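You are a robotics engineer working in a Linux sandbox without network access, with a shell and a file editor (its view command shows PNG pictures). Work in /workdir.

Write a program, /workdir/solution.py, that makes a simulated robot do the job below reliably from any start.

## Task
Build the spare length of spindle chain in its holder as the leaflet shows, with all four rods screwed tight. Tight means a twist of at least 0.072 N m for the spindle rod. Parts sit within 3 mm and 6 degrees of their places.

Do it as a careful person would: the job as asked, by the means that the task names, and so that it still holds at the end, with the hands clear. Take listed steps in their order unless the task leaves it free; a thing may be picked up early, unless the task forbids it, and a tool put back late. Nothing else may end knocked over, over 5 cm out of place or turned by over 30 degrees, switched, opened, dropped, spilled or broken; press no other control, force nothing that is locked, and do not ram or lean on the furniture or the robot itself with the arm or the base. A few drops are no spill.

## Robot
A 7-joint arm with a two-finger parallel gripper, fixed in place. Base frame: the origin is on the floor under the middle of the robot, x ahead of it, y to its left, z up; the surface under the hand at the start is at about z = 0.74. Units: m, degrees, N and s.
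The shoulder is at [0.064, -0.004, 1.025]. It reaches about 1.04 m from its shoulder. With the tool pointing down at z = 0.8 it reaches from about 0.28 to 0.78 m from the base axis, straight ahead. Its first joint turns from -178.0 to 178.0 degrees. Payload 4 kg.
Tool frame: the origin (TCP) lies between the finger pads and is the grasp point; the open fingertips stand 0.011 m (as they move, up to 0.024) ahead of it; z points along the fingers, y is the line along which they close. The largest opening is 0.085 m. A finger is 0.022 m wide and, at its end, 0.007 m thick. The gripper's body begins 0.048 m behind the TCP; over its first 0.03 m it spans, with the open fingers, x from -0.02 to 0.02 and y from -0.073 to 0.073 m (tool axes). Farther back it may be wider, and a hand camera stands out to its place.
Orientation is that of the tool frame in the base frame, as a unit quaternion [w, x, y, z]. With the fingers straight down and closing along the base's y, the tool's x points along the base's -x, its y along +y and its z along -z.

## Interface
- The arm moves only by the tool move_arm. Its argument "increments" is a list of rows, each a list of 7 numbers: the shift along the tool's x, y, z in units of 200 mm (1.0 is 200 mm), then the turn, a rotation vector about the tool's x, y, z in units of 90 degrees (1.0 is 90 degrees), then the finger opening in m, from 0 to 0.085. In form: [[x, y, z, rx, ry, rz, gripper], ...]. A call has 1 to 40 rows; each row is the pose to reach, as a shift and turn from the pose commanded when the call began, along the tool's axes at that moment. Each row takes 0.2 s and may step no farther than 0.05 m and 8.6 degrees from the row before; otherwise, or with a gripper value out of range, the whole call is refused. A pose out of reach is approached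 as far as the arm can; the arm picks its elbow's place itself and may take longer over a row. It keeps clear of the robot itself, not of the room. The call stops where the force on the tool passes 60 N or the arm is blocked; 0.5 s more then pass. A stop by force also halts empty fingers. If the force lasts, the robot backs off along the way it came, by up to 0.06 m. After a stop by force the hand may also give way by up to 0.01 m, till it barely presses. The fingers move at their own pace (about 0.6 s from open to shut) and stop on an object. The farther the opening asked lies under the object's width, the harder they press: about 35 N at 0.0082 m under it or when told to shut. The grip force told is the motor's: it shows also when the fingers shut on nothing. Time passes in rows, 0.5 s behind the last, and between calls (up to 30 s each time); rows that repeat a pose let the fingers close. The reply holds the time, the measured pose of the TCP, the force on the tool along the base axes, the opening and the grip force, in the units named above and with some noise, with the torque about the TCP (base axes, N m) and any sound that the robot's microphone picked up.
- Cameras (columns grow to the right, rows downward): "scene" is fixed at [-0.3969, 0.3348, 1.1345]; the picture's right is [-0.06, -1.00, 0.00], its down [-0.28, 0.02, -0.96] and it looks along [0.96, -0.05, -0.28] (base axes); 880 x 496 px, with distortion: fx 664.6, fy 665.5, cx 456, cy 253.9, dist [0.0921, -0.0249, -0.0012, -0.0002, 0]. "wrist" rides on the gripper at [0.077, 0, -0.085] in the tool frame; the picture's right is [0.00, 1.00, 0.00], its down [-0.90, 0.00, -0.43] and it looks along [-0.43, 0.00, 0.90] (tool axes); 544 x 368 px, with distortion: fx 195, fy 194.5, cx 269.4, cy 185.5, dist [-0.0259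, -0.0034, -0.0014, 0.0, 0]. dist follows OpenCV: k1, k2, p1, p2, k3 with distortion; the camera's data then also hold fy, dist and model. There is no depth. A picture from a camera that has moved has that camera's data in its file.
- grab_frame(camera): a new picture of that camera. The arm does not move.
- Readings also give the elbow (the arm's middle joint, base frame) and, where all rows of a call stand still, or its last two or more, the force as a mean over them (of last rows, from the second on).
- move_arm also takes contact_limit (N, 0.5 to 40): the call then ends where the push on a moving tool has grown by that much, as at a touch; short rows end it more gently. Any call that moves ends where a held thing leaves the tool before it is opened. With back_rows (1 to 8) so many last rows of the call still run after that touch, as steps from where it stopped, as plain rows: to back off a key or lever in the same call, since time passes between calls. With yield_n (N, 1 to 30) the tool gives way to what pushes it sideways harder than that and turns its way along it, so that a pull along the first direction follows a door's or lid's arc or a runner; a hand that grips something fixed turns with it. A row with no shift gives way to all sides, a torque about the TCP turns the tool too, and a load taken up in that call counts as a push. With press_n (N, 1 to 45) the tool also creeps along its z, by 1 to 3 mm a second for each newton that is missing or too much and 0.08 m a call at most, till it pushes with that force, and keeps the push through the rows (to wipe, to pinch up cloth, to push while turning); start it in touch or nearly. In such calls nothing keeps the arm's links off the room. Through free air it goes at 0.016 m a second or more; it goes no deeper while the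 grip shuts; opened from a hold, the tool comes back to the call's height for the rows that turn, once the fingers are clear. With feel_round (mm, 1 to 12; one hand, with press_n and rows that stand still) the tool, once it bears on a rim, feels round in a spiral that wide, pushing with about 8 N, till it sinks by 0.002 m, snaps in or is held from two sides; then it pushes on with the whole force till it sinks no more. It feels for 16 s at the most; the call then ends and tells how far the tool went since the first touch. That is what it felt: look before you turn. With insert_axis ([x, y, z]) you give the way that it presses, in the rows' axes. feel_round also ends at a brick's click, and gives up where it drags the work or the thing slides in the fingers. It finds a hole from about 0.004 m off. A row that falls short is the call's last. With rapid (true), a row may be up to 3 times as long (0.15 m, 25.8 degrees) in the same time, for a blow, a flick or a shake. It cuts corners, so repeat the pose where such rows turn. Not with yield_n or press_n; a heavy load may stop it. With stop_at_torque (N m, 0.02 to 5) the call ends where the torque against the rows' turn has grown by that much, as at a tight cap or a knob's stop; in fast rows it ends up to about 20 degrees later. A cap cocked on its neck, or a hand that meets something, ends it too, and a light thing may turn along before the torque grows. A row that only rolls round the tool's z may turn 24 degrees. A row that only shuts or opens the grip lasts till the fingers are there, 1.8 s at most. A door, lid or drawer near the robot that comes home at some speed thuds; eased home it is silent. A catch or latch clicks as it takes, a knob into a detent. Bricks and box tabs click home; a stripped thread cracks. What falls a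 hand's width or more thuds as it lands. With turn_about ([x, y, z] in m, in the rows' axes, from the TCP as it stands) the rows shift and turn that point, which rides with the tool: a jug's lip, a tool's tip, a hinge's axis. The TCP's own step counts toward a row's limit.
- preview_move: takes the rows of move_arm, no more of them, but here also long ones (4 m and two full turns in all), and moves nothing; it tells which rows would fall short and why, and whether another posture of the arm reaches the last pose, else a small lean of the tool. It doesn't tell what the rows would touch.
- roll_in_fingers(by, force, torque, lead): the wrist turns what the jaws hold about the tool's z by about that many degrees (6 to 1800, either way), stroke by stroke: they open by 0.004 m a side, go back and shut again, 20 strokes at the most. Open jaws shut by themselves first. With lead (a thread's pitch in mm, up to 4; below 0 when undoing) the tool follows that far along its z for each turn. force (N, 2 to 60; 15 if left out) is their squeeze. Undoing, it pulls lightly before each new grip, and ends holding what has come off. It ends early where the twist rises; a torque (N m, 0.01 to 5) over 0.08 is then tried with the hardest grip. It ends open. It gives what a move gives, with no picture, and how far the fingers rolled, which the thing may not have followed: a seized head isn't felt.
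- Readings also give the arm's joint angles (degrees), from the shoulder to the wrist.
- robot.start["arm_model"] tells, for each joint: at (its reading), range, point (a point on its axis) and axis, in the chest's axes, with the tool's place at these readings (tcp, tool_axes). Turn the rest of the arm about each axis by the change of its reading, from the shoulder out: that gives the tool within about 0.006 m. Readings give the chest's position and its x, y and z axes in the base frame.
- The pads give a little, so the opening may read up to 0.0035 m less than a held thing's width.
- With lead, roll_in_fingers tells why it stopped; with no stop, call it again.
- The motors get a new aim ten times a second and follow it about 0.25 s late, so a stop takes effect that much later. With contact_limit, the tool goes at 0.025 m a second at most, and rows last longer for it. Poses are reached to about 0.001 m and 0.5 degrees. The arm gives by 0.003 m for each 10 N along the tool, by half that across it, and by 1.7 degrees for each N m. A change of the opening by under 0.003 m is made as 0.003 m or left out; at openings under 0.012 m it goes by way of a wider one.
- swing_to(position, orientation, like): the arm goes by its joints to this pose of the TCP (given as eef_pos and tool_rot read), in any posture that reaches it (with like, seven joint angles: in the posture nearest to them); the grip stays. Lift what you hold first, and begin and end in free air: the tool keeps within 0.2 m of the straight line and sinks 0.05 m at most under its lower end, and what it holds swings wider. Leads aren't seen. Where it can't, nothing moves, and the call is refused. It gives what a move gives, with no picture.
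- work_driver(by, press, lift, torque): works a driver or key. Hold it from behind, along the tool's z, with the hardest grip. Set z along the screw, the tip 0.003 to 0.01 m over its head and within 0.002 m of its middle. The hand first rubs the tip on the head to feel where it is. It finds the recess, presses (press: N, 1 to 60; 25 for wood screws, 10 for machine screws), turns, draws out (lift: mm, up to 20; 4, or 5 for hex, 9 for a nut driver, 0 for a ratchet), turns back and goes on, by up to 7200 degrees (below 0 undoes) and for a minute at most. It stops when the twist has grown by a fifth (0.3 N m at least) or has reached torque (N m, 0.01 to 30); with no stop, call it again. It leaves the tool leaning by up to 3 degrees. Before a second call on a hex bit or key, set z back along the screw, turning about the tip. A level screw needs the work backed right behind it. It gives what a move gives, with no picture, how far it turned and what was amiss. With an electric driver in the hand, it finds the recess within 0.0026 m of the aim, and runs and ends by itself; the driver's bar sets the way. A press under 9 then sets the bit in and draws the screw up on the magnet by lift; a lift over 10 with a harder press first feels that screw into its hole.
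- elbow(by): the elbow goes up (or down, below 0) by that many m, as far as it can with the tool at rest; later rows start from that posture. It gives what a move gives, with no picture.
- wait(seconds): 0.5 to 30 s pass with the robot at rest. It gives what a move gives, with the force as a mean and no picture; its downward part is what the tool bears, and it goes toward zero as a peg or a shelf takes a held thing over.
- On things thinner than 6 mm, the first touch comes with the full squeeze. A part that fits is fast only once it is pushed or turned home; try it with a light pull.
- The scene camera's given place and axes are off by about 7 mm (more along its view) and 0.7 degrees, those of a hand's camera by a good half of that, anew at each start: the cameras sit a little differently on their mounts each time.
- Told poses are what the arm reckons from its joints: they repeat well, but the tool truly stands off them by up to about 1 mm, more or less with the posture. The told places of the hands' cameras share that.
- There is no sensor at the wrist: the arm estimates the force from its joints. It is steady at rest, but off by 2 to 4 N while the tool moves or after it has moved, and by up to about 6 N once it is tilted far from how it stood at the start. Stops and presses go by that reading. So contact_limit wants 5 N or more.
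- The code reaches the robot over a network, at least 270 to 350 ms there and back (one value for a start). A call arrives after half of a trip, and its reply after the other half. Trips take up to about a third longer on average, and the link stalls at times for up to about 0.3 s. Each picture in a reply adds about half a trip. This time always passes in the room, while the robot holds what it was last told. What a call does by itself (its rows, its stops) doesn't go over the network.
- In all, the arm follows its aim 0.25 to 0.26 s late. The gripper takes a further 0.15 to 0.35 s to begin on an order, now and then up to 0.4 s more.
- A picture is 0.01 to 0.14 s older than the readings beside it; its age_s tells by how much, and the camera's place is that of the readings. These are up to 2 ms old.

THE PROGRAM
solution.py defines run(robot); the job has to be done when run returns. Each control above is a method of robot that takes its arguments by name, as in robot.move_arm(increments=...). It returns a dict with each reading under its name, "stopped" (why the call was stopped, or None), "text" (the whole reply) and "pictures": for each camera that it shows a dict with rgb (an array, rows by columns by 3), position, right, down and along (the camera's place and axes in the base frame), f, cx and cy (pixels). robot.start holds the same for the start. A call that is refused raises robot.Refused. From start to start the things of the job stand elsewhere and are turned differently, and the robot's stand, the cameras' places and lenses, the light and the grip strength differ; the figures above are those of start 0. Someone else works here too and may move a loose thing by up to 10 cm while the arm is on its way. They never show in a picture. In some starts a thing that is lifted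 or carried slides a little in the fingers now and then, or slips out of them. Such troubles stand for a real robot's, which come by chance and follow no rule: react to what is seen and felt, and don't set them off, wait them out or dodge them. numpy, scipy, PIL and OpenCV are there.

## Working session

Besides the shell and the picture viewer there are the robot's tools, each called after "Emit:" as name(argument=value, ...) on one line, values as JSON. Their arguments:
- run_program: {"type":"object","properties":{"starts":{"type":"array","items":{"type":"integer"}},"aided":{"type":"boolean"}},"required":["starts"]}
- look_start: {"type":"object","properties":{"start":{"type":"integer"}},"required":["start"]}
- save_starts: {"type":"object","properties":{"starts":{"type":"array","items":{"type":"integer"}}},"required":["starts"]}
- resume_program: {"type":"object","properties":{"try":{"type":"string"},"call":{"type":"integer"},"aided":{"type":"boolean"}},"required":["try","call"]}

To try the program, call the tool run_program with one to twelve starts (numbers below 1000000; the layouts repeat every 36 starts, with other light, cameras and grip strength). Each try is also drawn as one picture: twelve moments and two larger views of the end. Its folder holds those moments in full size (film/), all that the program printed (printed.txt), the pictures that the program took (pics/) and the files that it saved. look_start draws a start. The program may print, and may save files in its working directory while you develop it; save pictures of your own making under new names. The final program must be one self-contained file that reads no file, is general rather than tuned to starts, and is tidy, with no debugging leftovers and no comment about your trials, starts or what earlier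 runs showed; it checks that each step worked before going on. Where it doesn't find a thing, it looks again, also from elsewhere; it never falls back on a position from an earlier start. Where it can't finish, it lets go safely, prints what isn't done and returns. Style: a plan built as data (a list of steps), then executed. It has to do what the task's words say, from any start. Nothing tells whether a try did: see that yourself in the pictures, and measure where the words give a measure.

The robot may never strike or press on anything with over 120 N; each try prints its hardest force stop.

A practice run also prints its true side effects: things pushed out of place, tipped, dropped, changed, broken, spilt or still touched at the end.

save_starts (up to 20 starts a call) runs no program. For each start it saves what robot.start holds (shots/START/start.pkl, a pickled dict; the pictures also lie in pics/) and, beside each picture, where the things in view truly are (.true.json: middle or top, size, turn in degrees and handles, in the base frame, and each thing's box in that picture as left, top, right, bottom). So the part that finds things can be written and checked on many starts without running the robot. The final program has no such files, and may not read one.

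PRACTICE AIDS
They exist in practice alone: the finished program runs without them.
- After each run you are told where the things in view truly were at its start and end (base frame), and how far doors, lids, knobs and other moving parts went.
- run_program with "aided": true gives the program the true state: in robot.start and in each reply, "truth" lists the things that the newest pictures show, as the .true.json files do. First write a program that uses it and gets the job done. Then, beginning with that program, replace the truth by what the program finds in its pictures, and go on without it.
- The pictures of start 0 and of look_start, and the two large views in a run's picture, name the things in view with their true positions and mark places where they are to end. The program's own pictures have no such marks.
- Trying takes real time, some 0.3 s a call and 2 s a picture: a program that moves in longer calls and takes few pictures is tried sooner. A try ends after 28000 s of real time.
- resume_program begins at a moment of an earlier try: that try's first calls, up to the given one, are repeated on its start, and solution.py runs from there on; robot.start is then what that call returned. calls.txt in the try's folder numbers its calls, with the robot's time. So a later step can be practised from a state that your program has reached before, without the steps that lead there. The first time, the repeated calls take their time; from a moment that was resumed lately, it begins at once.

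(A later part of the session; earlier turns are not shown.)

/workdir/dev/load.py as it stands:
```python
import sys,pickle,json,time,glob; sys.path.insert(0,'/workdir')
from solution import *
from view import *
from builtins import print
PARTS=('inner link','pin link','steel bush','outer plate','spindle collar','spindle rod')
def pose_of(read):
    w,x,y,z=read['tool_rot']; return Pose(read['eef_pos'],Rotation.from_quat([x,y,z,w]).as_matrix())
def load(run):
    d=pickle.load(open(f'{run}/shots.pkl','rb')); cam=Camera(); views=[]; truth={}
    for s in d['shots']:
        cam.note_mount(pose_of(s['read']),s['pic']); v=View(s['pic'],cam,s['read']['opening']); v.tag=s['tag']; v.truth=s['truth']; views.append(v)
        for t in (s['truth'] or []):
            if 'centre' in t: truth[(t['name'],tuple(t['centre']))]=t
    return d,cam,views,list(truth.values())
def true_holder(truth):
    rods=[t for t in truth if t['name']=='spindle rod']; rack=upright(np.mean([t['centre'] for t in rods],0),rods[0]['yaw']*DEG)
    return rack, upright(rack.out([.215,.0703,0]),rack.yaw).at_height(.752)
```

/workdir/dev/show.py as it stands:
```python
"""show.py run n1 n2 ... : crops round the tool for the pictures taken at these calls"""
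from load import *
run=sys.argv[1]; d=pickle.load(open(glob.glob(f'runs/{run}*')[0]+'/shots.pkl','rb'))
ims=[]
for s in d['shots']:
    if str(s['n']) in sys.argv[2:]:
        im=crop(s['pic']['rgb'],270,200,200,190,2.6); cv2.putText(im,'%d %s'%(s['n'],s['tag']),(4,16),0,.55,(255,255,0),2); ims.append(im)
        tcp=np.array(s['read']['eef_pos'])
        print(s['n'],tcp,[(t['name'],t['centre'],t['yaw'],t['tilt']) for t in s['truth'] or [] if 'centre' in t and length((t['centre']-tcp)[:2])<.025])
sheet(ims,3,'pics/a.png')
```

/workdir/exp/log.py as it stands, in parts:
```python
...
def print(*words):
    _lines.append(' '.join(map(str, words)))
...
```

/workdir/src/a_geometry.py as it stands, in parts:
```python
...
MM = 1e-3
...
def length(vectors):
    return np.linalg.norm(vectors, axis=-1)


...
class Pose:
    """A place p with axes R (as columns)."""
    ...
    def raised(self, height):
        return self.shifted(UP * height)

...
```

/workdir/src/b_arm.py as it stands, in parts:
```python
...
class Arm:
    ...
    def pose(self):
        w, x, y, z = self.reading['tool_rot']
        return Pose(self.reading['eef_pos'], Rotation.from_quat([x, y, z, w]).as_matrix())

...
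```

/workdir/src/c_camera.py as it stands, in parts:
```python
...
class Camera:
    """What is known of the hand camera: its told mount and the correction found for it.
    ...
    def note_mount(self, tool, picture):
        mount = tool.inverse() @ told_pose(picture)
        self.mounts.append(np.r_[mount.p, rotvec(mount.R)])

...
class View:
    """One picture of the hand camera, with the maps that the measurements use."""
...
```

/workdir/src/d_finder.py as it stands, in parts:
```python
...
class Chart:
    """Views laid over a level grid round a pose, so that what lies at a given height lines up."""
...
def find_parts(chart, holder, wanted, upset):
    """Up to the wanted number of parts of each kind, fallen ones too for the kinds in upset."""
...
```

Emit:
run_program(starts=[7,11], aided=true)

```text
start 7: the program ran to its end; ended at 789 s after 375 calls; force stops 0; side effects: none; picture: runs/020_start7/film.png
truly, at the start (base frame, m): inner link middle [0.284, 0.451, 0.748], turned 114.0 degrees; pin link middle [0.424, 0.327, 0.755], turned -11.0 degrees; steel bush middle [0.146, 0.468, 0.748], turned -162.0 degrees; outer plate middle [0.351, 0.536, 0.754], turned -44.0 degrees; pin link middle [0.372, 0.208, 0.755], turned 58.0 degrees; steel bush middle [0.346, 0.638, 0.748], turned 81.0 degrees; outer plate middle [0.377, 0.561, 0.754], turned -40.0 degrees; spindle collar middle [0.533, 0.436, 0.751], turned -30.0 degrees; spindle collar middle [0.654, 0.083, 0.751], turned 58.0 degrees; spindle collar middle [0.202, 0.351, 0.751], turned -111.0 degrees; spindle collar middle [0.517, 0.019, 0.751], turned -45.0 degrees; spindle rod middle [0.585, 0.341, 0.811], turned 135.0 degrees; spindle rod middle [0.619, 0.307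, 0.811], turned 135.0 degrees; spindle rod middle [0.653, 0.273, 0.811], turned 135.0 degrees; spindle rod middle [0.687, 0.239, 0.811], turned 135.0 degrees
truly, at the end (base frame, m): inner link middle [0.326, 0.341, 0.748], turned 45.0 degrees; pin link middle [0.383, 0.284, 0.755], turned -44.0 degrees; steel bush middle [0.146, 0.468, 0.748], turned -162.0 degrees; outer plate middle [0.399, 0.502, 0.741], turned 133.0 degrees; pin link middle [0.43, 0.344, 0.752], turned 64.0 degrees; steel bush middle [0.298, 0.618, 0.748], turned 92.0 degrees; outer plate middle [0.281, 0.409, 0.741], turned -30.0 degrees; spindle collar middle [0.508, 0.477, 0.751], turned 172.0 degrees; spindle collar middle [0.654, 0.083, 0.751], turned 58.0 degrees; spindle collar middle [0.202, 0.351, 0.751], turned -111.0 degrees; spindle collar middle [0.517, 0.019, 0.751], turned -45.0 degrees; spindle rod middle [0.514, 0.332, 0.746], turned -44.0 degrees; spindle rod middle [0.619, 0.307, 0.811], turned 135.0 degrees; leaflet middle [0.702, 0.546, 0.873], turned -50.0 degrees; sample cover middle [0.767, 0.131, 0.755], turned 45.0 degrees; brown mailer left inner wall middle [0.741, -0.013, 0.741], turned to 0.0 degrees (shut 90.0, open 0.0)
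truly, parts that move: brown mailer left inner wall turns from 90 (shut) to 0 (open) degrees: 0 at the start, 0 to 0 on the way, 0 at the end
set-up failed steel bush the steel bush is no longer where it was
spindle collar RECOVERED
inner link RECOVERED
pin link: the pin link is no longer where it was
pin link RECOVERED
outer plate RECOVERED
spindle rod: the fingers met something beside the spindle rod
spindle rod: the fingers met something beside the spindle rod
spindle rod: the fingers met something beside the spindle rod
spindle rod LOST
set-up failed spindle rod the fingers met something beside the spindle rod

start 11: the program ran to its end; ended at 1101 s after 490 calls; force stops 0; side effects: ch leaflet is still touched; picture: runs/020_start11/film.png
truly, at the start (base frame, m): inner link middle [0.451, 0.237, 0.748], turned -63.0 degrees; pin link middle [0.365, 0.651, 0.755], turned 87.0 degrees; steel bush middle [0.295, 0.379, 0.748], turned 124.0 degrees; outer plate middle [0.348, 0.461, 0.754], turned -45.0 degrees; pin link middle [0.28, 0.433, 0.755], turned 58.0 degrees; steel bush middle [0.299, 0.185, 0.748], turned 153.0 degrees; outer plate middle [0.38, 0.488, 0.754], turned -43.0 degrees; spindle collar middle [0.315, 0.318, 0.751], turned 122.0 degrees; spindle collar middle [0.568, 0.002, 0.751], turned 69.0 degrees; spindle collar middle [0.598, 0.332, 0.751], turned 102.0 degrees; spindle collar middle [0.745, 0.262, 0.751], turned -55.0 degrees; spindle rod middle [0.585, 0.27, 0.811], turned 135.0 degrees; spindle rod middle [0.619, 0.236, 0.811], turned 135.0 degrees; spindle rod middle [0.653, 0.202, 0.811], turned 135.0 degrees; spindle rod middle [0.687, 0.168, 0.811], turned 135.0 degrees; good cover middle [0.071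, 0.82, 0.863], turned -72.0 degrees
truly, at the end (base frame, m): inner link middle [0.452, 0.238, 0.748], turned -63.0 degrees; pin link middle [0.348, 0.247, 0.755], turned 75.0 degrees; steel bush middle [0.518, 0.394, 0.748], turned 36.0 degrees; outer plate middle [0.36, 0.434, 0.749], turned -45.0 degrees; pin link middle [0.316, 0.442, 0.747], turned -12.0 degrees; steel bush middle [0.299, 0.185, 0.748], turned 153.0 degrees; outer plate middle [0.404, 0.168, 0.741], turned -60.0 degrees; spindle collar middle [0.334, 0.341, 0.751], turned 136.0 degrees; spindle collar middle [0.568, 0.002, 0.751], turned 69.0 degrees; spindle collar middle [0.598, 0.332, 0.751], turned 102.0 degrees; spindle collar middle [0.745, 0.262, 0.751], turned -55.0 degrees; spindle rod middle [0.512, 0.253, 0.754], turned 128.0 degrees; spindle rod middle [0.558, 0.24, 0.771], turned 138.0 degrees; spindle rod middle [0.654, 0.203, 0.811], turned 136.0 degrees; spindle rod middle [0.687, 0.168, 0.811], turned 135.0 degrees; leaflet middle [0.64, 0.51, 0.873], turned -39.0 degrees
truly, parts that move: brown mailer left inner wall turns from 90 (shut) to 0 (open) degrees: 0 at the start, 0 to 0 on the way, 0 at the end
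set-up failed inner link the fingers missed the inner link
pin link: the pin link is no longer where it was
pin link RECOVERED
outer plate RECOVERED
spindle rod: not found
spindle rod: the spindle rod is no longer where it was
spindle rod: not found
spindle rod LOST
spindle rod: the arm did not get where it was sent
spindle rod: not found
spindle rod: the spindle rod is no longer where it was
spindle rod LOST
```

```bash
cd /workdir; cut -c1-330 runs/020_start7/log.txt | grep -v " load \| grip "
```

```text
 29 STEP steel bush
   31 look [-1.0 0.5 0.0|0.0 0.0 0.0] 0.001866 13 0 12 -6
set-up failed steel bush the steel bush is no longer where it was
 31 STEP spindle collar
   33 look [0.2 -0.3 0.0|0.0 0.0 0.0] 0.9854 20 0 12 2
   38 reach False [-0.3 0.3 0.8|0.0 -0.1 -0.0] 0.6139
   64 stock Counter({'spindle rod': 4, 'spindle collar': 3, 'pin link': 2, 'outer plate': 2, 'steel bush': 2, 'inner link': 1, 'spindle collar lying': 1})
   64 dropped at [0.522 0.456 0.953] true [([0.558, 0.366, 0.749], -155.0, 90), ([0.654, 0.083, 0.751], 58.0, 0), ([0.202, 0.351, 0.751], -111.0, 0), ([0.517, 0.019, 0.751], -45.0, 0)]
   64 found [([0.201, 0.351, 0.751], False, np.float64(0.94)), ([0.654, 0.083, 0.751], False, np.float64(0.93)), ([0.517, 0.019, 0.751], False, np.float64(0.9)), ([0.557, 0.367, 0.75], True, np.float64(0.66))]
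   66 look [0.4 0.0 0.3|0.0 -1.3 -0.0] 0.6328 20 55 9 -102
   71 reach True [-1.4 0.3 -0.2|-0.1 0.1 -0.1] 0.3521
   76 put [0.51813667 0.46956115 0.77063832] [-0.5 0.1 -1.2|-0.1 0.1 -0.1] 35 -76
   81 look [0.5 -0.4 0.0|0.0 0.0 0.0] 0.9855 20 0 12 -2
   83 reach False [0.1 -0.1 -0.2|-0.0 0.1 0.2] 0.6139
   88 put [0.50695642 0.47644372 0.77220032] [0.6 -0.2 0.2|-0.0 -0.0 0.0] 0 -2
spindle collar RECOVERED
 91 STEP inner link
   93 look [-0.8 -0.1 0.0|0.0 0.0 -0.2] 0.8767 14 0 11 50
   98 reach False [-0.8 -0.3 0.5|0.1 -0.1 -0.1] 0.349
   125 stock Counter({'spindle collar': 4, 'spindle rod': 4, 'pin link': 2, 'outer plate': 2, 'steel bush': 2, 'inner link': 1})
   125 dropped at [0.283 0.436 0.827] true [([0.227, 0.444, 0.748], 34.0, 0)]
   125 found [([0.227, 0.445, 0.748], False, np.float64(0.83))]
   127 look [-0.7 -0.4 0.0|0.0 0.0 0.1] 0.8646 14 0 12 -36
   132 reach False [-0.8 -0.2 0.3|0.0 0.0 0.1] 0.349
   137 put [0.32499002 0.33984042 0.76560001] [0.1 0.0 0.0|0.0 -0.1 0.1] 0 -7
inner link RECOVERED
 140 STEP pin link
   142 look [0.1 0.5 0.0|0.0 0.0 1.9] 0.9455 41 0 11 -66
   147 reach False [-0.2 0.6 0.8|0.2 -0.1 -0.1] 1.599
   174 stock Counter({'spindle collar': 4, 'spindle rod': 4, 'outer plate': 2, 'steel bush': 2, 'inner link': 1, 'pin link': 1, 'pin link lying': 1})
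   174 dropped at [0.42  0.35  0.818] true [([0.424, 0.327, 0.755], -11.0, 0), ([0.436, 0.347, 0.757], 90.0, 81)]
   174 found [([0.424, 0.328, 0.755], False, np.float64(0.65)), ([0.778, 0.136, 0.745], True, np.float64(0.37))]
   176 look [-5.3 -0.7 -4.2|-0.0 8.3 -1.4] 0.2641 41 10 10 -47
pin link: the pin link is no longer where it was
   208 stock Counter({'spindle collar': 4, 'spindle rod': 4, 'pin link': 2, 'steel bush': 2, 'outer plate': 2, 'inner link': 1})
   208 dropped at [0.42  0.35  0.818] true [([0.424, 0.327, 0.755], -11.0, 0), ([0.436, 0.347, 0.757], 90.0, 81)]
   208 found [([0.424, 0.328, 0.755], False, np.float64(0.69)), ([0.972, 0.242, 0.755], False, np.float64(0.35))]
   210 look [-0.1 -1.0 0.0|0.0 0.0 0.2] 0.7763 41 10 3 38
   215 reach False [0.2 -0.1 0.1|-0.1 0.2 0.1] 1.575
   220 put [0.37954933 0.28122633 0.77650051] [0.3 -0.1 -0.0|0.0 -0.3 -0.3] 10 4
pin link RECOVERED
 223 STEP outer plate
   225 look [0.1 -0.7 0.0|0.0 0.0 -0.1] 0.8178 49 0 12 -16
   230 reach False [-0.2 -0.4 0.1|0.0 -0.1 0.0] 2.018
   255 stock Counter({'spindle collar': 4, 'spindle rod': 4, 'outer plate': 2, 'steel bush': 2, 'pin link': 1, 'inner link': 1, 'pin link lying': 1})
   255 dropped at [0.357 0.521 0.798] true [([0.399, 0.502, 0.741], 133.0, 0), ([0.377, 0.561, 0.754], -40.0, 0)]
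   255 found [([0.377, 0.562, 0.754], False, np.float64(0.71)), ([-0.008, 0.447, 0.741], False, np.float64(0.27))]
   257 look [0.4 -1.0 0.0|0.0 0.0 0.1] 0.8606 49 0 12 -11
   262 reach False [0.9 0.5 0.7|0.2 0.1 -0.1] 2.018
   267 put [0.28080426 0.40902432 0.75560162] [0.3 -0.3 -5.4|-0.2 0.2 0.2] 0 -1
outer plate RECOVERED
 270 STEP spindle rod
   272 look [-0.3 -0.4 0.0|0.0 0.0 0.0] 0.951 6 0 12 -3
   277 reach False [-0.6 -0.7 -1.4|-0.0 -0.4 -0.3] 0
   301 stock Counter({'spindle collar': 4, 'spindle rod': 3, 'steel bush': 2, 'outer plate': 2, 'pin link': 1, 'inner link': 1, 'spindle rod lying': 1, 'pin link lying': 1})
   301 dropped at [0.584 0.359 0.799] true [([0.514, 0.332, 0.746], -44.0, 91), ([0.619, 0.307, 0.811], 135.0, 0), ([0.653, 0.273, 0.811], 135.0, 0), ([0.687, 0.239, 0.811], 135.0, 0)]
   301 found [([0.619, 0.307, 0.811], False, np.float64(0.95)), ([0.653, 0.273, 0.811], False, np.float64(0.87)), ([0.687, 0.24, 0.811], False, np.float64(0.84)), ([0.514, 0.332, 0.746], True, np.float64(0.58))]
   303 look [0.2 0.0 0.4|0.0 -0.1 0.0] 0.5522 10 20 -16 8
   305 reach True [-3.7 0.4 -10.7|-0.1 0.1 -0.1] 0.1637
spindle rod: the fingers met something beside the spindle rod
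   337 stock Counter({'spindle collar': 4, 'spindle rod': 3, 'pin link': 2, 'steel bush': 2, 'inner link': 1, 'spindle rod lying': 1})
   337 dropped at [0.584 0.359 0.799] true [([0.514, 0.332, 0.746], -44.0, 91), ([0.619, 0.307, 0.811], 135.0, 0), ([0.653, 0.273, 0.811], 135.0, 0), ([0.687, 0.239, 0.811], 135.0, 0)]
   337 found [([0.687, 0.24, 0.811], False, np.float64(0.95)), ([0.619, 0.307, 0.811], False, np.float64(0.94)), ([0.653, 0.274, 0.811], False, np.float64(0.93)), ([0.514, 0.332, 0.746], True, np.float64(0.57))]
   339 look [-0.2 0.0 0.3|-0.0 0.2 -0.0] 0.6178 10 0 -20 8
   344 reach True [0.1 0.1 -10.8|-0.1 -0.0 0.0] 0.0522
spindle rod: the fingers met something beside the spindle rod
   362 stock Counter({'spindle collar': 4, 'spindle rod': 3, 'steel bush': 2, 'outer plate': 2, 'pin link': 1, 'inner link': 1, 'spindle rod lying': 1, 'pin link lying': 1})
   362 dropped at [0.584 0.359 0.799] true [([0.514, 0.332, 0.746], -44.0, 91), ([0.619, 0.307, 0.811], 135.0, 0), ([0.653, 0.273, 0.811], 135.0, 0), ([0.687, 0.239, 0.811], 135.0, 0)]
   362 found [([0.619, 0.308, 0.811], False, np.float64(0.9)), ([0.653, 0.274, 0.811], False, np.float64(0.88)), ([0.687, 0.24, 0.811], False, np.float64(0.84)), ([0.514, 0.332, 0.746], True, np.float64(0.6))]
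   364 look [0.1 0.0 0.6|0.0 0.1 -0.0] 0.6227 10 20 -27 9
   368 reach True [-3.9 0.7 -10.4|0.3 -0.1 -0.0] 0.1637
spindle rod: the fingers met something beside the spindle rod
spindle rod LOST
 368 STEP spindle rod
   370 look [0.1 -0.0 -0.5|-0.0 -0.0 0.0] 0.6482 10 0 -32 9
   375 reach True [-0.1 -0.2 -10.7|-0.0 0.1 0.1] 0.0522
set-up failed spindle rod the fingers met something beside the spindle rod
```

View /workdir/runs/020_start7/film.png

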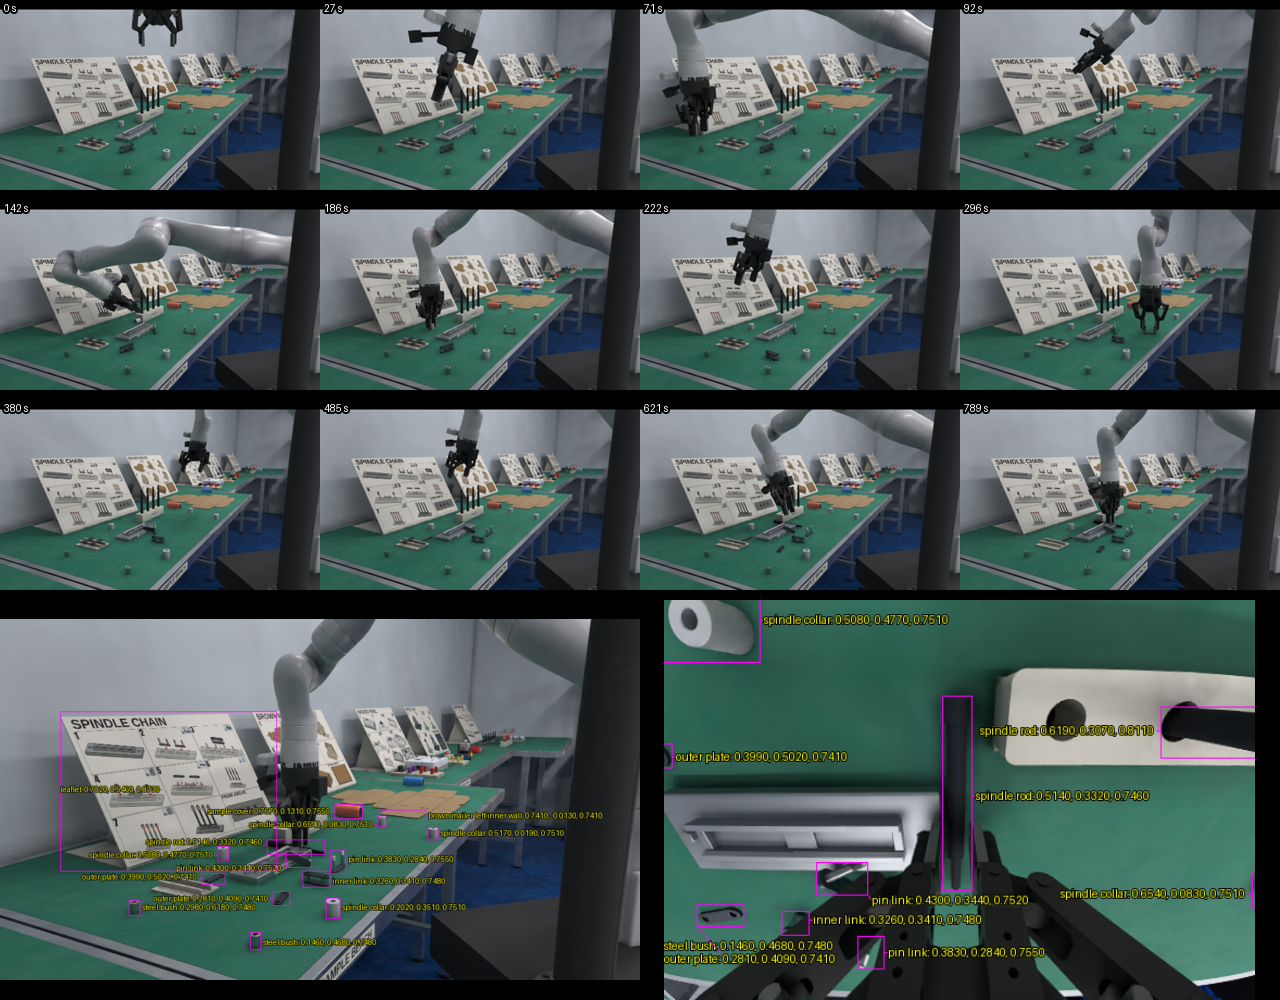

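```bash
cd /workdir; cut -c1-300 runs/020_start11/log.txt | grep -v " load \| stock " | sed 's/np.float64//g'
```

```text
 29 STEP steel bush
   31 look [-0.6 0.2 0.0|0.0 0.0 0.0] 1 13 0 12 2
   36 reach False [-0.1 -0.6 0.3|0.1 0.1 -0.0] 0.3052
   37 grip 0.0121 38.2
  ! 42 move_arm None ['out of reach, approached as far as the arm can: row 7 (row 7: joint 4 at its end (1 is at the shoulder); short by 0.0 m and 4.0 degrees)'] [12.5, 45.0, -48.5, 145.1, -16.3, -44.6, 45.6]
   63 dropped at [0.315 0.396 0.828] true [([0.305, 0.386, 0.746], 146.0, 90), ([0.299, 0.185, 0.748], 153.0, 0)]
   63 found [([0.3, 0.184, 0.749], False, (0.67)), ([0.308, 0.384, 0.747], True, (0.34))]
   65 look [2.7 0.0 -4.2|0.0 -4.9 -0.0] 0.3891 13 0 11 18
steel bush: the steel bush is no longer where it was
   97 dropped at [0.315 0.396 0.828] true [([0.305, 0.386, 0.746], 146.0, 90), ([0.299, 0.185, 0.748], 153.0, 0)]
   97 found [([0.299, 0.184, 0.749], False, (0.62)), ([0.306, 0.383, 0.747], True, (0.42))]
   99 look [-2.9 0.0 -0.6|-0.0 3.5 0.0] 0.4021 13 10 2 21
steel bush: the steel bush is no longer where it was
   117 dropped at [0.315 0.396 0.828] true [([0.305, 0.386, 0.746], 146.0, 90), ([0.299, 0.185, 0.748], 153.0, 0)]
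   117 found [([0.3, 0.184, 0.749], False, (0.61)), ([0.308, 0.384, 0.747], True, (0.42))]
   119 look [2.6 0.0 -1.0|0.0 -2.2 -0.0] 0.5375 13 20 -1 13
   124 reach True [0.8 -0.1 1.4|0.0 0.2 -0.1] 0.2868
   126 grip 0.0121 38.5
   129 put [0.52747104 0.38994087 0.7678001 ] [-0.5 0.9 0.3|-0.2 -0.1 0.2] 20 -55
   134 look [-1.2 0.0 0.7|0.0 -4.5 -0.0] 0.7586 13 55 11 -62
   139 reach True [-0.6 0.5 0.6|0.2 -0.2 -0.0] 0.1751
   141 grip 0.0121 38.7
   144 put [0.53325142 0.38398282 0.76899687] [0.1 0.0 0.2|0.2 -0.0 -0.2] 35 -69
   149 look [-0.7 -0.5 0.0|0.0 0.0 0.0] 0.9432 13 0 12 5
   151 reach False [-0.2 0.1 0.2|-0.0 0.1 0.2] 0.3052
   152 grip 0.0129 39
   156 put [0.51826425 0.39272963 0.77099939] [0.2 -0.0 -0.2|0.0 -0.4 -0.1] 0 4
steel bush RECOVERED
 159 STEP spindle collar
   161 look [0.1 -0.2 0.0|0.0 0.0 0.0] 0.8759 20 0 12 -6
   163 reach False [-0.4 0.4 0.2|0.0 0.0 0.1] 0.6139
   164 grip 0.0195 38.5
  ! 169 move_arm stopped in row 7: the held thing left the tool; the commanded pose is now the measured one [] [32.4, 4.4, -5.2, 144.8, -133.3, 23.8, 150.8]
set-up failed spindle collar the part slipped out of the fingers
 169 STEP inner link
   171 look [-0.6 1.0 0.0|0.0 0.0 1.7] 0.7532 49 0 0 -3
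   173 reach False [0.7 -0.2 -0.2|-0.1 -0.0 0.1] 2.018
   174 grip 0 29.3
set-up failed inner link the fingers missed the inner link
 175 STEP pin link
   178 look [-0.2 -0.1 0.0|0.0 0.0 0.2] 0.7918 41 0 11 85
   183 reach False [0.4 -0.3 -0.2|0.1 0.2 0.1] 1.599
   184 grip 0.041 38.7
   210 dropped at [0.317 0.426 0.819] true [([0.365, 0.651, 0.755], 87.0, 0), ([0.316, 0.442, 0.747], -12.0, 90)]
   210 found [([0.366, 0.65, 0.756], False, (0.82)), ([0.763, 0.048, 0.746], True, (0.38))]
   212 look [-6.5 -0.6 -3.7|-0.0 11.0 -1.9] 0.2709 41 0 -21 -38
pin link: the pin link is no longer where it was
   244 dropped at [0.317 0.426 0.819] true [([0.365, 0.651, 0.755], 87.0, 0), ([0.316, 0.442, 0.747], -12.0, 90)]
   244 found [([0.366, 0.65, 0.756], False, (0.84)), ([0.973, 0.168, 0.756], False, (0.35))]
   246 look [-0.5 0.9 0.0|0.0 0.0 -0.6] 0.9014 41 10 10 -68
   251 reach False [-0.4 -0.2 0.8|-0.2 0.2 -0.2] 1.575
   252 grip 0.041 38.7
   256 put [0.3454674  0.24740847 0.77700075] [-1.5 -0.3 -0.3|0.0 -0.1 0.0] 10 -56
pin link RECOVERED
 259 STEP outer plate
   261 look [0.0 -0.5 0.0|0.0 0.0 -0.3] 0.7968 49 0 12 -13
   266 reach False [0.2 -0.6 0.4|-0.1 0.2 0.3] 2.018
   267 grip 0.0491 38.7
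   291 dropped at [0.365 0.428 0.798] true [([0.36, 0.434, 0.749], -45.0, 19), ([0.38, 0.488, 0.754], -43.0, 0)]
   291 found [([0.38, 0.487, 0.755], False, (0.7)), ([0.157, 0.228, 0.755], False, (0.22))]
   293 look [0.3 -0.3 0.0|0.0 0.0 -0.2] 0.7512 49 0 12 -10
   298 reach False [-0.3 0.0 0.6|0.0 -0.1 -0.1] 2.018
   299 grip 0.0491 38.7
   303 put [0.40489924 0.16683545 0.75709904] [0.1 0.1 -4.3|0.0 -0.1 0.1] 0 4
outer plate RECOVERED
 306 STEP spindle rod
   308 look [0.0 -0.2 0.0|0.0 0.0 0.0] 0.9898 6 0 12 3
   310 reach False [-0.2 -0.3 0.2|0.0 0.0 -0.3] 0
   311 grip 0.0066 38.3
   341 press [0.5 0.6 7.5|-0.0 -0.3 -0.2] False 0
   342 dropped at [0.584 0.285 0.799] true [([0.512, 0.253, 0.754], 128.0, 84), ([0.619, 0.236, 0.811], 135.0, 0), ([0.653, 0.202, 0.811], 135.0, 0), ([0.687, 0.168, 0.811], 135.0, 0)]
   342 found [([0.62, 0.235, 0.812], False, (0.95)), ([0.654, 0.201, 0.812], False, (0.89)), ([0.687, 0.167, 0.812], False, (0.82))]
spindle rod: not found
   373 dropped at [0.584 0.285 0.799] true [([0.512, 0.253, 0.754], 128.0, 84), ([0.619, 0.236, 0.811], 135.0, 0), ([0.653, 0.202, 0.811], 135.0, 0), ([0.687, 0.168, 0.811], 135.0, 0)]
   373 found [([0.687, 0.167, 0.812], False, (1.0)), ([0.62, 0.235, 0.812], False, (0.98)), ([0.654, 0.201, 0.812], False, (0.97)), ([0.691, 0.344, 0.747], True, (0.32))]
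   375 look [-2.8 0.0 0.1|0.0 0.7 -0.0] 0.459 10 0 -64 -67
spindle rod: the spindle rod is no longer where it was
   398 press [-0.1 -0.2 7.3|0.1 0.0 -0.1] False 0
   399 dropped at [0.584 0.285 0.799] true [([0.512, 0.253, 0.754], 128.0, 84), ([0.619, 0.236, 0.811], 135.0, 0), ([0.653, 0.202, 0.811], 135.0, 0), ([0.687, 0.168, 0.811], 135.0, 0)]
   399 found [([0.62, 0.235, 0.812], False, (0.95)), ([0.653, 0.201, 0.812], False, (0.88)), ([0.687, 0.167, 0.812], False, (0.85))]
spindle rod: not found
spindle rod LOST
 399 STEP spindle rod
   401 look [-0.7 -0.5 0.0|0.0 0.0 0.0] 1 6 0 12 7
   403 reach False [-0.1 -0.1 0.2|-0.2 -0.1 -0.1] 0
   404 grip 0.0066 38.8
  ! 414 swing_to None [] [1.7, 1.0, -25.7, 89.1, 0.5, 90.2, 0.0]
   430 dropped at [0.555 0.253 0.799] true [([0.512, 0.253, 0.754], 128.0, 84), ([0.558, 0.24, 0.771], 138.0, 68), ([0.653, 0.202, 0.811], 135.0, 0), ([0.687, 0.168, 0.811], 135.0, 0)]
   430 found [([0.654, 0.201, 0.812], False, (0.9)), ([0.688, 0.167, 0.812], False, (0.84)), ([0.645, 0.185, 0.747], True, (0.31)), ([0.692, 0.345, 0.747], True, (0.3))]
spindle rod: the arm did not get where it was sent
   470 press [0.4 -0.2 7.4|-0.2 -0.1 0.1] False 0
   471 dropped at [0.555 0.253 0.799] true [([0.512, 0.253, 0.754], 128.0, 84), ([0.558, 0.24, 0.771], 138.0, 68), ([0.654, 0.203, 0.811], 136.0, 0), ([0.687, 0.168, 0.811], 135.0, 0)]
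   471 found [([0.688, 0.167, 0.812], False, (0.99)), ([0.654, 0.201, 0.812], False, (0.97)), ([0.692, 0.345, 0.747], True, (0.31))]
spindle rod: not found
   488 dropped at [0.555 0.253 0.799] true [([0.512, 0.253, 0.754], 128.0, 84), ([0.558, 0.24, 0.771], 138.0, 68), ([0.654, 0.203, 0.811], 136.0, 0), ([0.687, 0.168, 0.811], 135.0, 0)]
   488 found [([0.654, 0.201, 0.812], False, (0.9)), ([0.688, 0.167, 0.812], False, (0.84)), ([0.692, 0.345, 0.747], True, (0.31)), ([0.645, 0.185, 0.747], True, (0.29))]
   490 look [-3.2 -0.0 -0.1|0.0 0.9 -0.0] 0.3983 10 20 -66 113
spindle rod: the spindle rod is no longer where it was
spindle rod LOST
```

View /workdir/runs/020_start11/film.png

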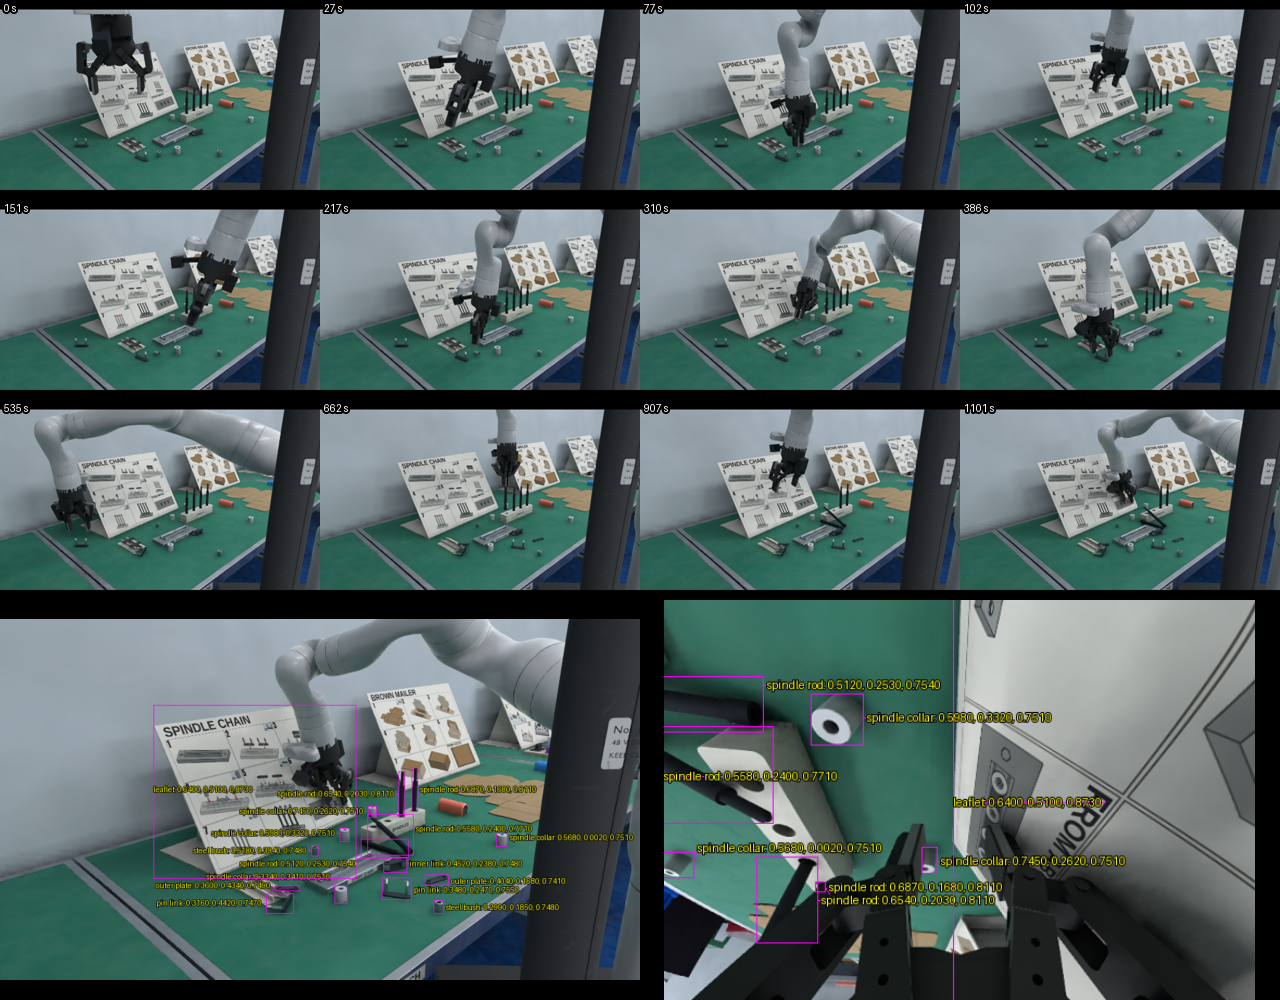

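```bash
cd /workdir; for r in runs/017_* runs/019_*; do [ -f $r/log.txt ] && echo $r $(grep -A4 "STEP inner" $r/log.txt | grep " look \| grip " | sed 's/.*\] //' | cut -c1-90); done; cd dev; python3 show.py 020_start11 171 167 | cut -c1-200; sed -n '165,176p' ../runs/020_start11/calls.txt
```

```text
runs/017_start11 0.625 Grip(width=49, height=13.5, lengthwise=True, aside=0.0) 0 0 133 grip 0.0491 39
runs/017_start12
runs/017_start14 0.7788 Grip(width=14, height=1.5, lengthwise=False, aside=0.0) 10 10 78 grip 0.014 43.4
runs/017_start16 0.6286 Grip(width=49, height=13.5, lengthwise=True, aside=0.0) 0 8 88 grip 0.0493 35.1
runs/017_start18 0.7937 Grip(width=14, height=1.5, lengthwise=False, aside=0.0) 0 12 228 grip 0.0135 43.4
runs/017_start19
runs/017_start20 0.8124 Grip(width=14, height=1.5, lengthwise=False, aside=0.0) 0 11 70 grip 0.0136 39.9
runs/017_start4 0.8512 Grip(width=14, height=1.5, lengthwise=False, aside=0.0) 0 12 82 grip 0.0136 42.5
runs/017_start7 0.8403 Grip(width=14, height=1.5, lengthwise=False, aside=0.0) 0 12 71 grip 0.0137 31.9
runs/017_start9
runs/019_start12 0.833 14 0 11 93 85 grip 0.0137 42.7
runs/019_start16 0.7477 49 0 8 33 87 grip 0.0493 34.7
runs/019_start18 0.7415 14 0 12 10 83 grip 0.0135 43.8
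runs/019_start19 0.892 14 0 11 -87 98 grip 0.0136 32.6
runs/019_start4 0.8884 14 0 12 26 83 grip 0.0136 41.5
runs/019_start9 0.8398 14 0 11 -63 97 grip 0.0137 35.8
171 [0.4516 0.237  0.82  ] [('inner link', [0.451, 0.237, 0.748], -63.0, 0)]
165 349.1 s grab_frame
166 350.7 s move_arm
167 353.5 s move_arm
168 354.5 s move_arm
169 358.7 s move_arm
170 364.8 s move_arm
171 365.1 s grab_frame
172 366.3 s move_arm
173 369.1 s move_arm
174 371.1 s move_arm
175 373.6 s move_arm
176 378.1 s move_arm
```

View /workdir/pics/a.png

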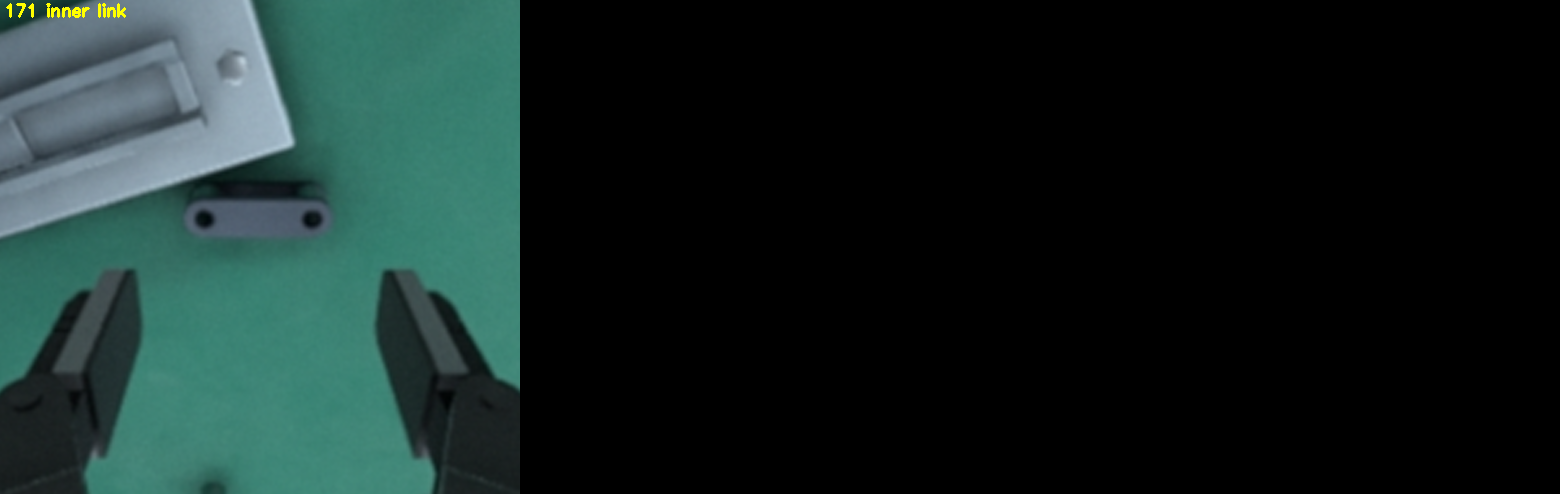

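```bash
cd /workdir
cd dev; cat > t_ghost.py <<'E'
from t_rod import *
import collections,sys
T=collections.defaultdict(list); G=collections.defaultdict(list)
runs=sorted(glob.glob('runs/01[79]_*')+glob.glob('runs/016_*'))[int(sys.argv[1])::2]
for r in runs:
    try:
        d=pickle.load(open(r+'/shots.pkl','rb')); c,p,R=pickle.load(open(r+'/cal.pkl','rb'))
    except Exception: continue
    cam=Camera(); vs=[]; tr={}
    for s in d['shots']:
        if s['tag']=='':
            cam.note_mount(pose_of(s['read']),s['pic']); vs.append(View(s['pic'],cam,s['read']['opening']))
            for t in s['truth']: 
                if t['name'] in PARTS: tr[t['name'],tuple(t['centre'])]=t
    cam.correction=c; h=Pose(p,R); del d
    for name,views in (('all',vs),('far',vs[1:-5])):
        chart=Chart(views,h.raised(-.012),0.5,0.32,1.25*MM)
        parts=find_parts(chart,h,Counter({k:9 for k in PARTS}),set())
        hit=set()
        for t in parts:
            s=t.score/(0.7 if t.kind=='steel bush' else 1)
            k=[key for key in tr if key[0]==t.kind and length((key[1]-t.pose.p)[:2])<.005]
            (T if k else G)[name,t.kind].append(round(float(s),2)); hit|=set(k)
        if len(hit)<15: print(r,name,'missed',set(tr)-hit)
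for k in sorted(T): print(k,'true',sorted(T[k])[:5],'ghost',sorted(G[k])[-5:])
E
(python3 t_ghost.py 0 > /tmp/g0 &  python3 t_ghost.py 1 > /tmp/g1; wait); cat /tmp/g0 /tmp/g1
```

```text
('all', 'inner link') true [0.47, 0.69, 0.71, 0.71, 0.81] ghost []
('all', 'outer plate') true [0.49, 0.51, 0.53, 0.55, 0.6] ghost []
('all', 'pin link') true [0.66, 0.77, 0.79, 0.81, 0.82] ghost []
('all', 'spindle collar') true [0.66, 0.7, 0.76, 0.81, 0.82] ghost []
('all', 'spindle rod') true [0.69, 0.73, 0.79, 0.81, 0.82] ghost [0.37, 0.38, 0.4, 0.4, 0.53]
('all', 'steel bush') true [0.64, 0.74, 0.77, 0.79, 0.8] ghost []
('far', 'inner link') true [0.49, 0.71, 0.79, 0.8, 0.82] ghost []
('far', 'outer plate') true [0.39, 0.42, 0.47, 0.49, 0.52] ghost []
('far', 'pin link') true [0.66, 0.8, 0.83, 0.83, 0.84] ghost [0.39]
('far', 'spindle collar') true [0.62, 0.63, 0.8, 0.82, 0.82] ghost []
('far', 'spindle rod') true [0.82, 0.82, 0.82, 0.83, 0.84] ghost [0.38, 0.4, 0.41]
('far', 'steel bush') true [0.64, 0.72, 0.74, 0.78, 0.8] ghost []
runs/017_start4 far missed {('outer plate', (0.472, 0.43, 0.754))}
('all', 'inner link') true [0.72, 0.76, 0.79, 0.8, 0.81] ghost []
('all', 'outer plate') true [0.59, 0.6, 0.6, 0.62, 0.62] ghost []
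('all', 'pin link') true [0.82, 0.84, 0.85, 0.87, 0.88] ghost []
('all', 'spindle collar') true [0.71, 0.82, 0.82, 0.82, 0.83] ghost [0.22]
('all', 'spindle rod') true [0.67, 0.77, 0.79, 0.79, 0.79] ghost [0.4, 0.41]
('all', 'steel bush') true [0.82, 0.82, 0.86, 0.87, 0.87] ghost []
('far', 'inner link') true [0.72, 0.75, 0.76, 0.78, 0.81] ghost []
('far', 'outer plate') true [0.49, 0.51, 0.52, 0.52, 0.53] ghost []
('far', 'pin link') true [0.81, 0.85, 0.88, 0.88, 0.89] ghost [0.35, 0.35, 0.38]
('far', 'spindle collar') true [0.71, 0.74, 0.75, 0.82, 0.83] ghost []
('far', 'spindle rod') true [0.83, 0.84, 0.84, 0.85, 0.85] ghost [0.4]
('far', 'steel bush') true [0.87, 0.88, 0.88, 0.89, 0.9] ghost []
```

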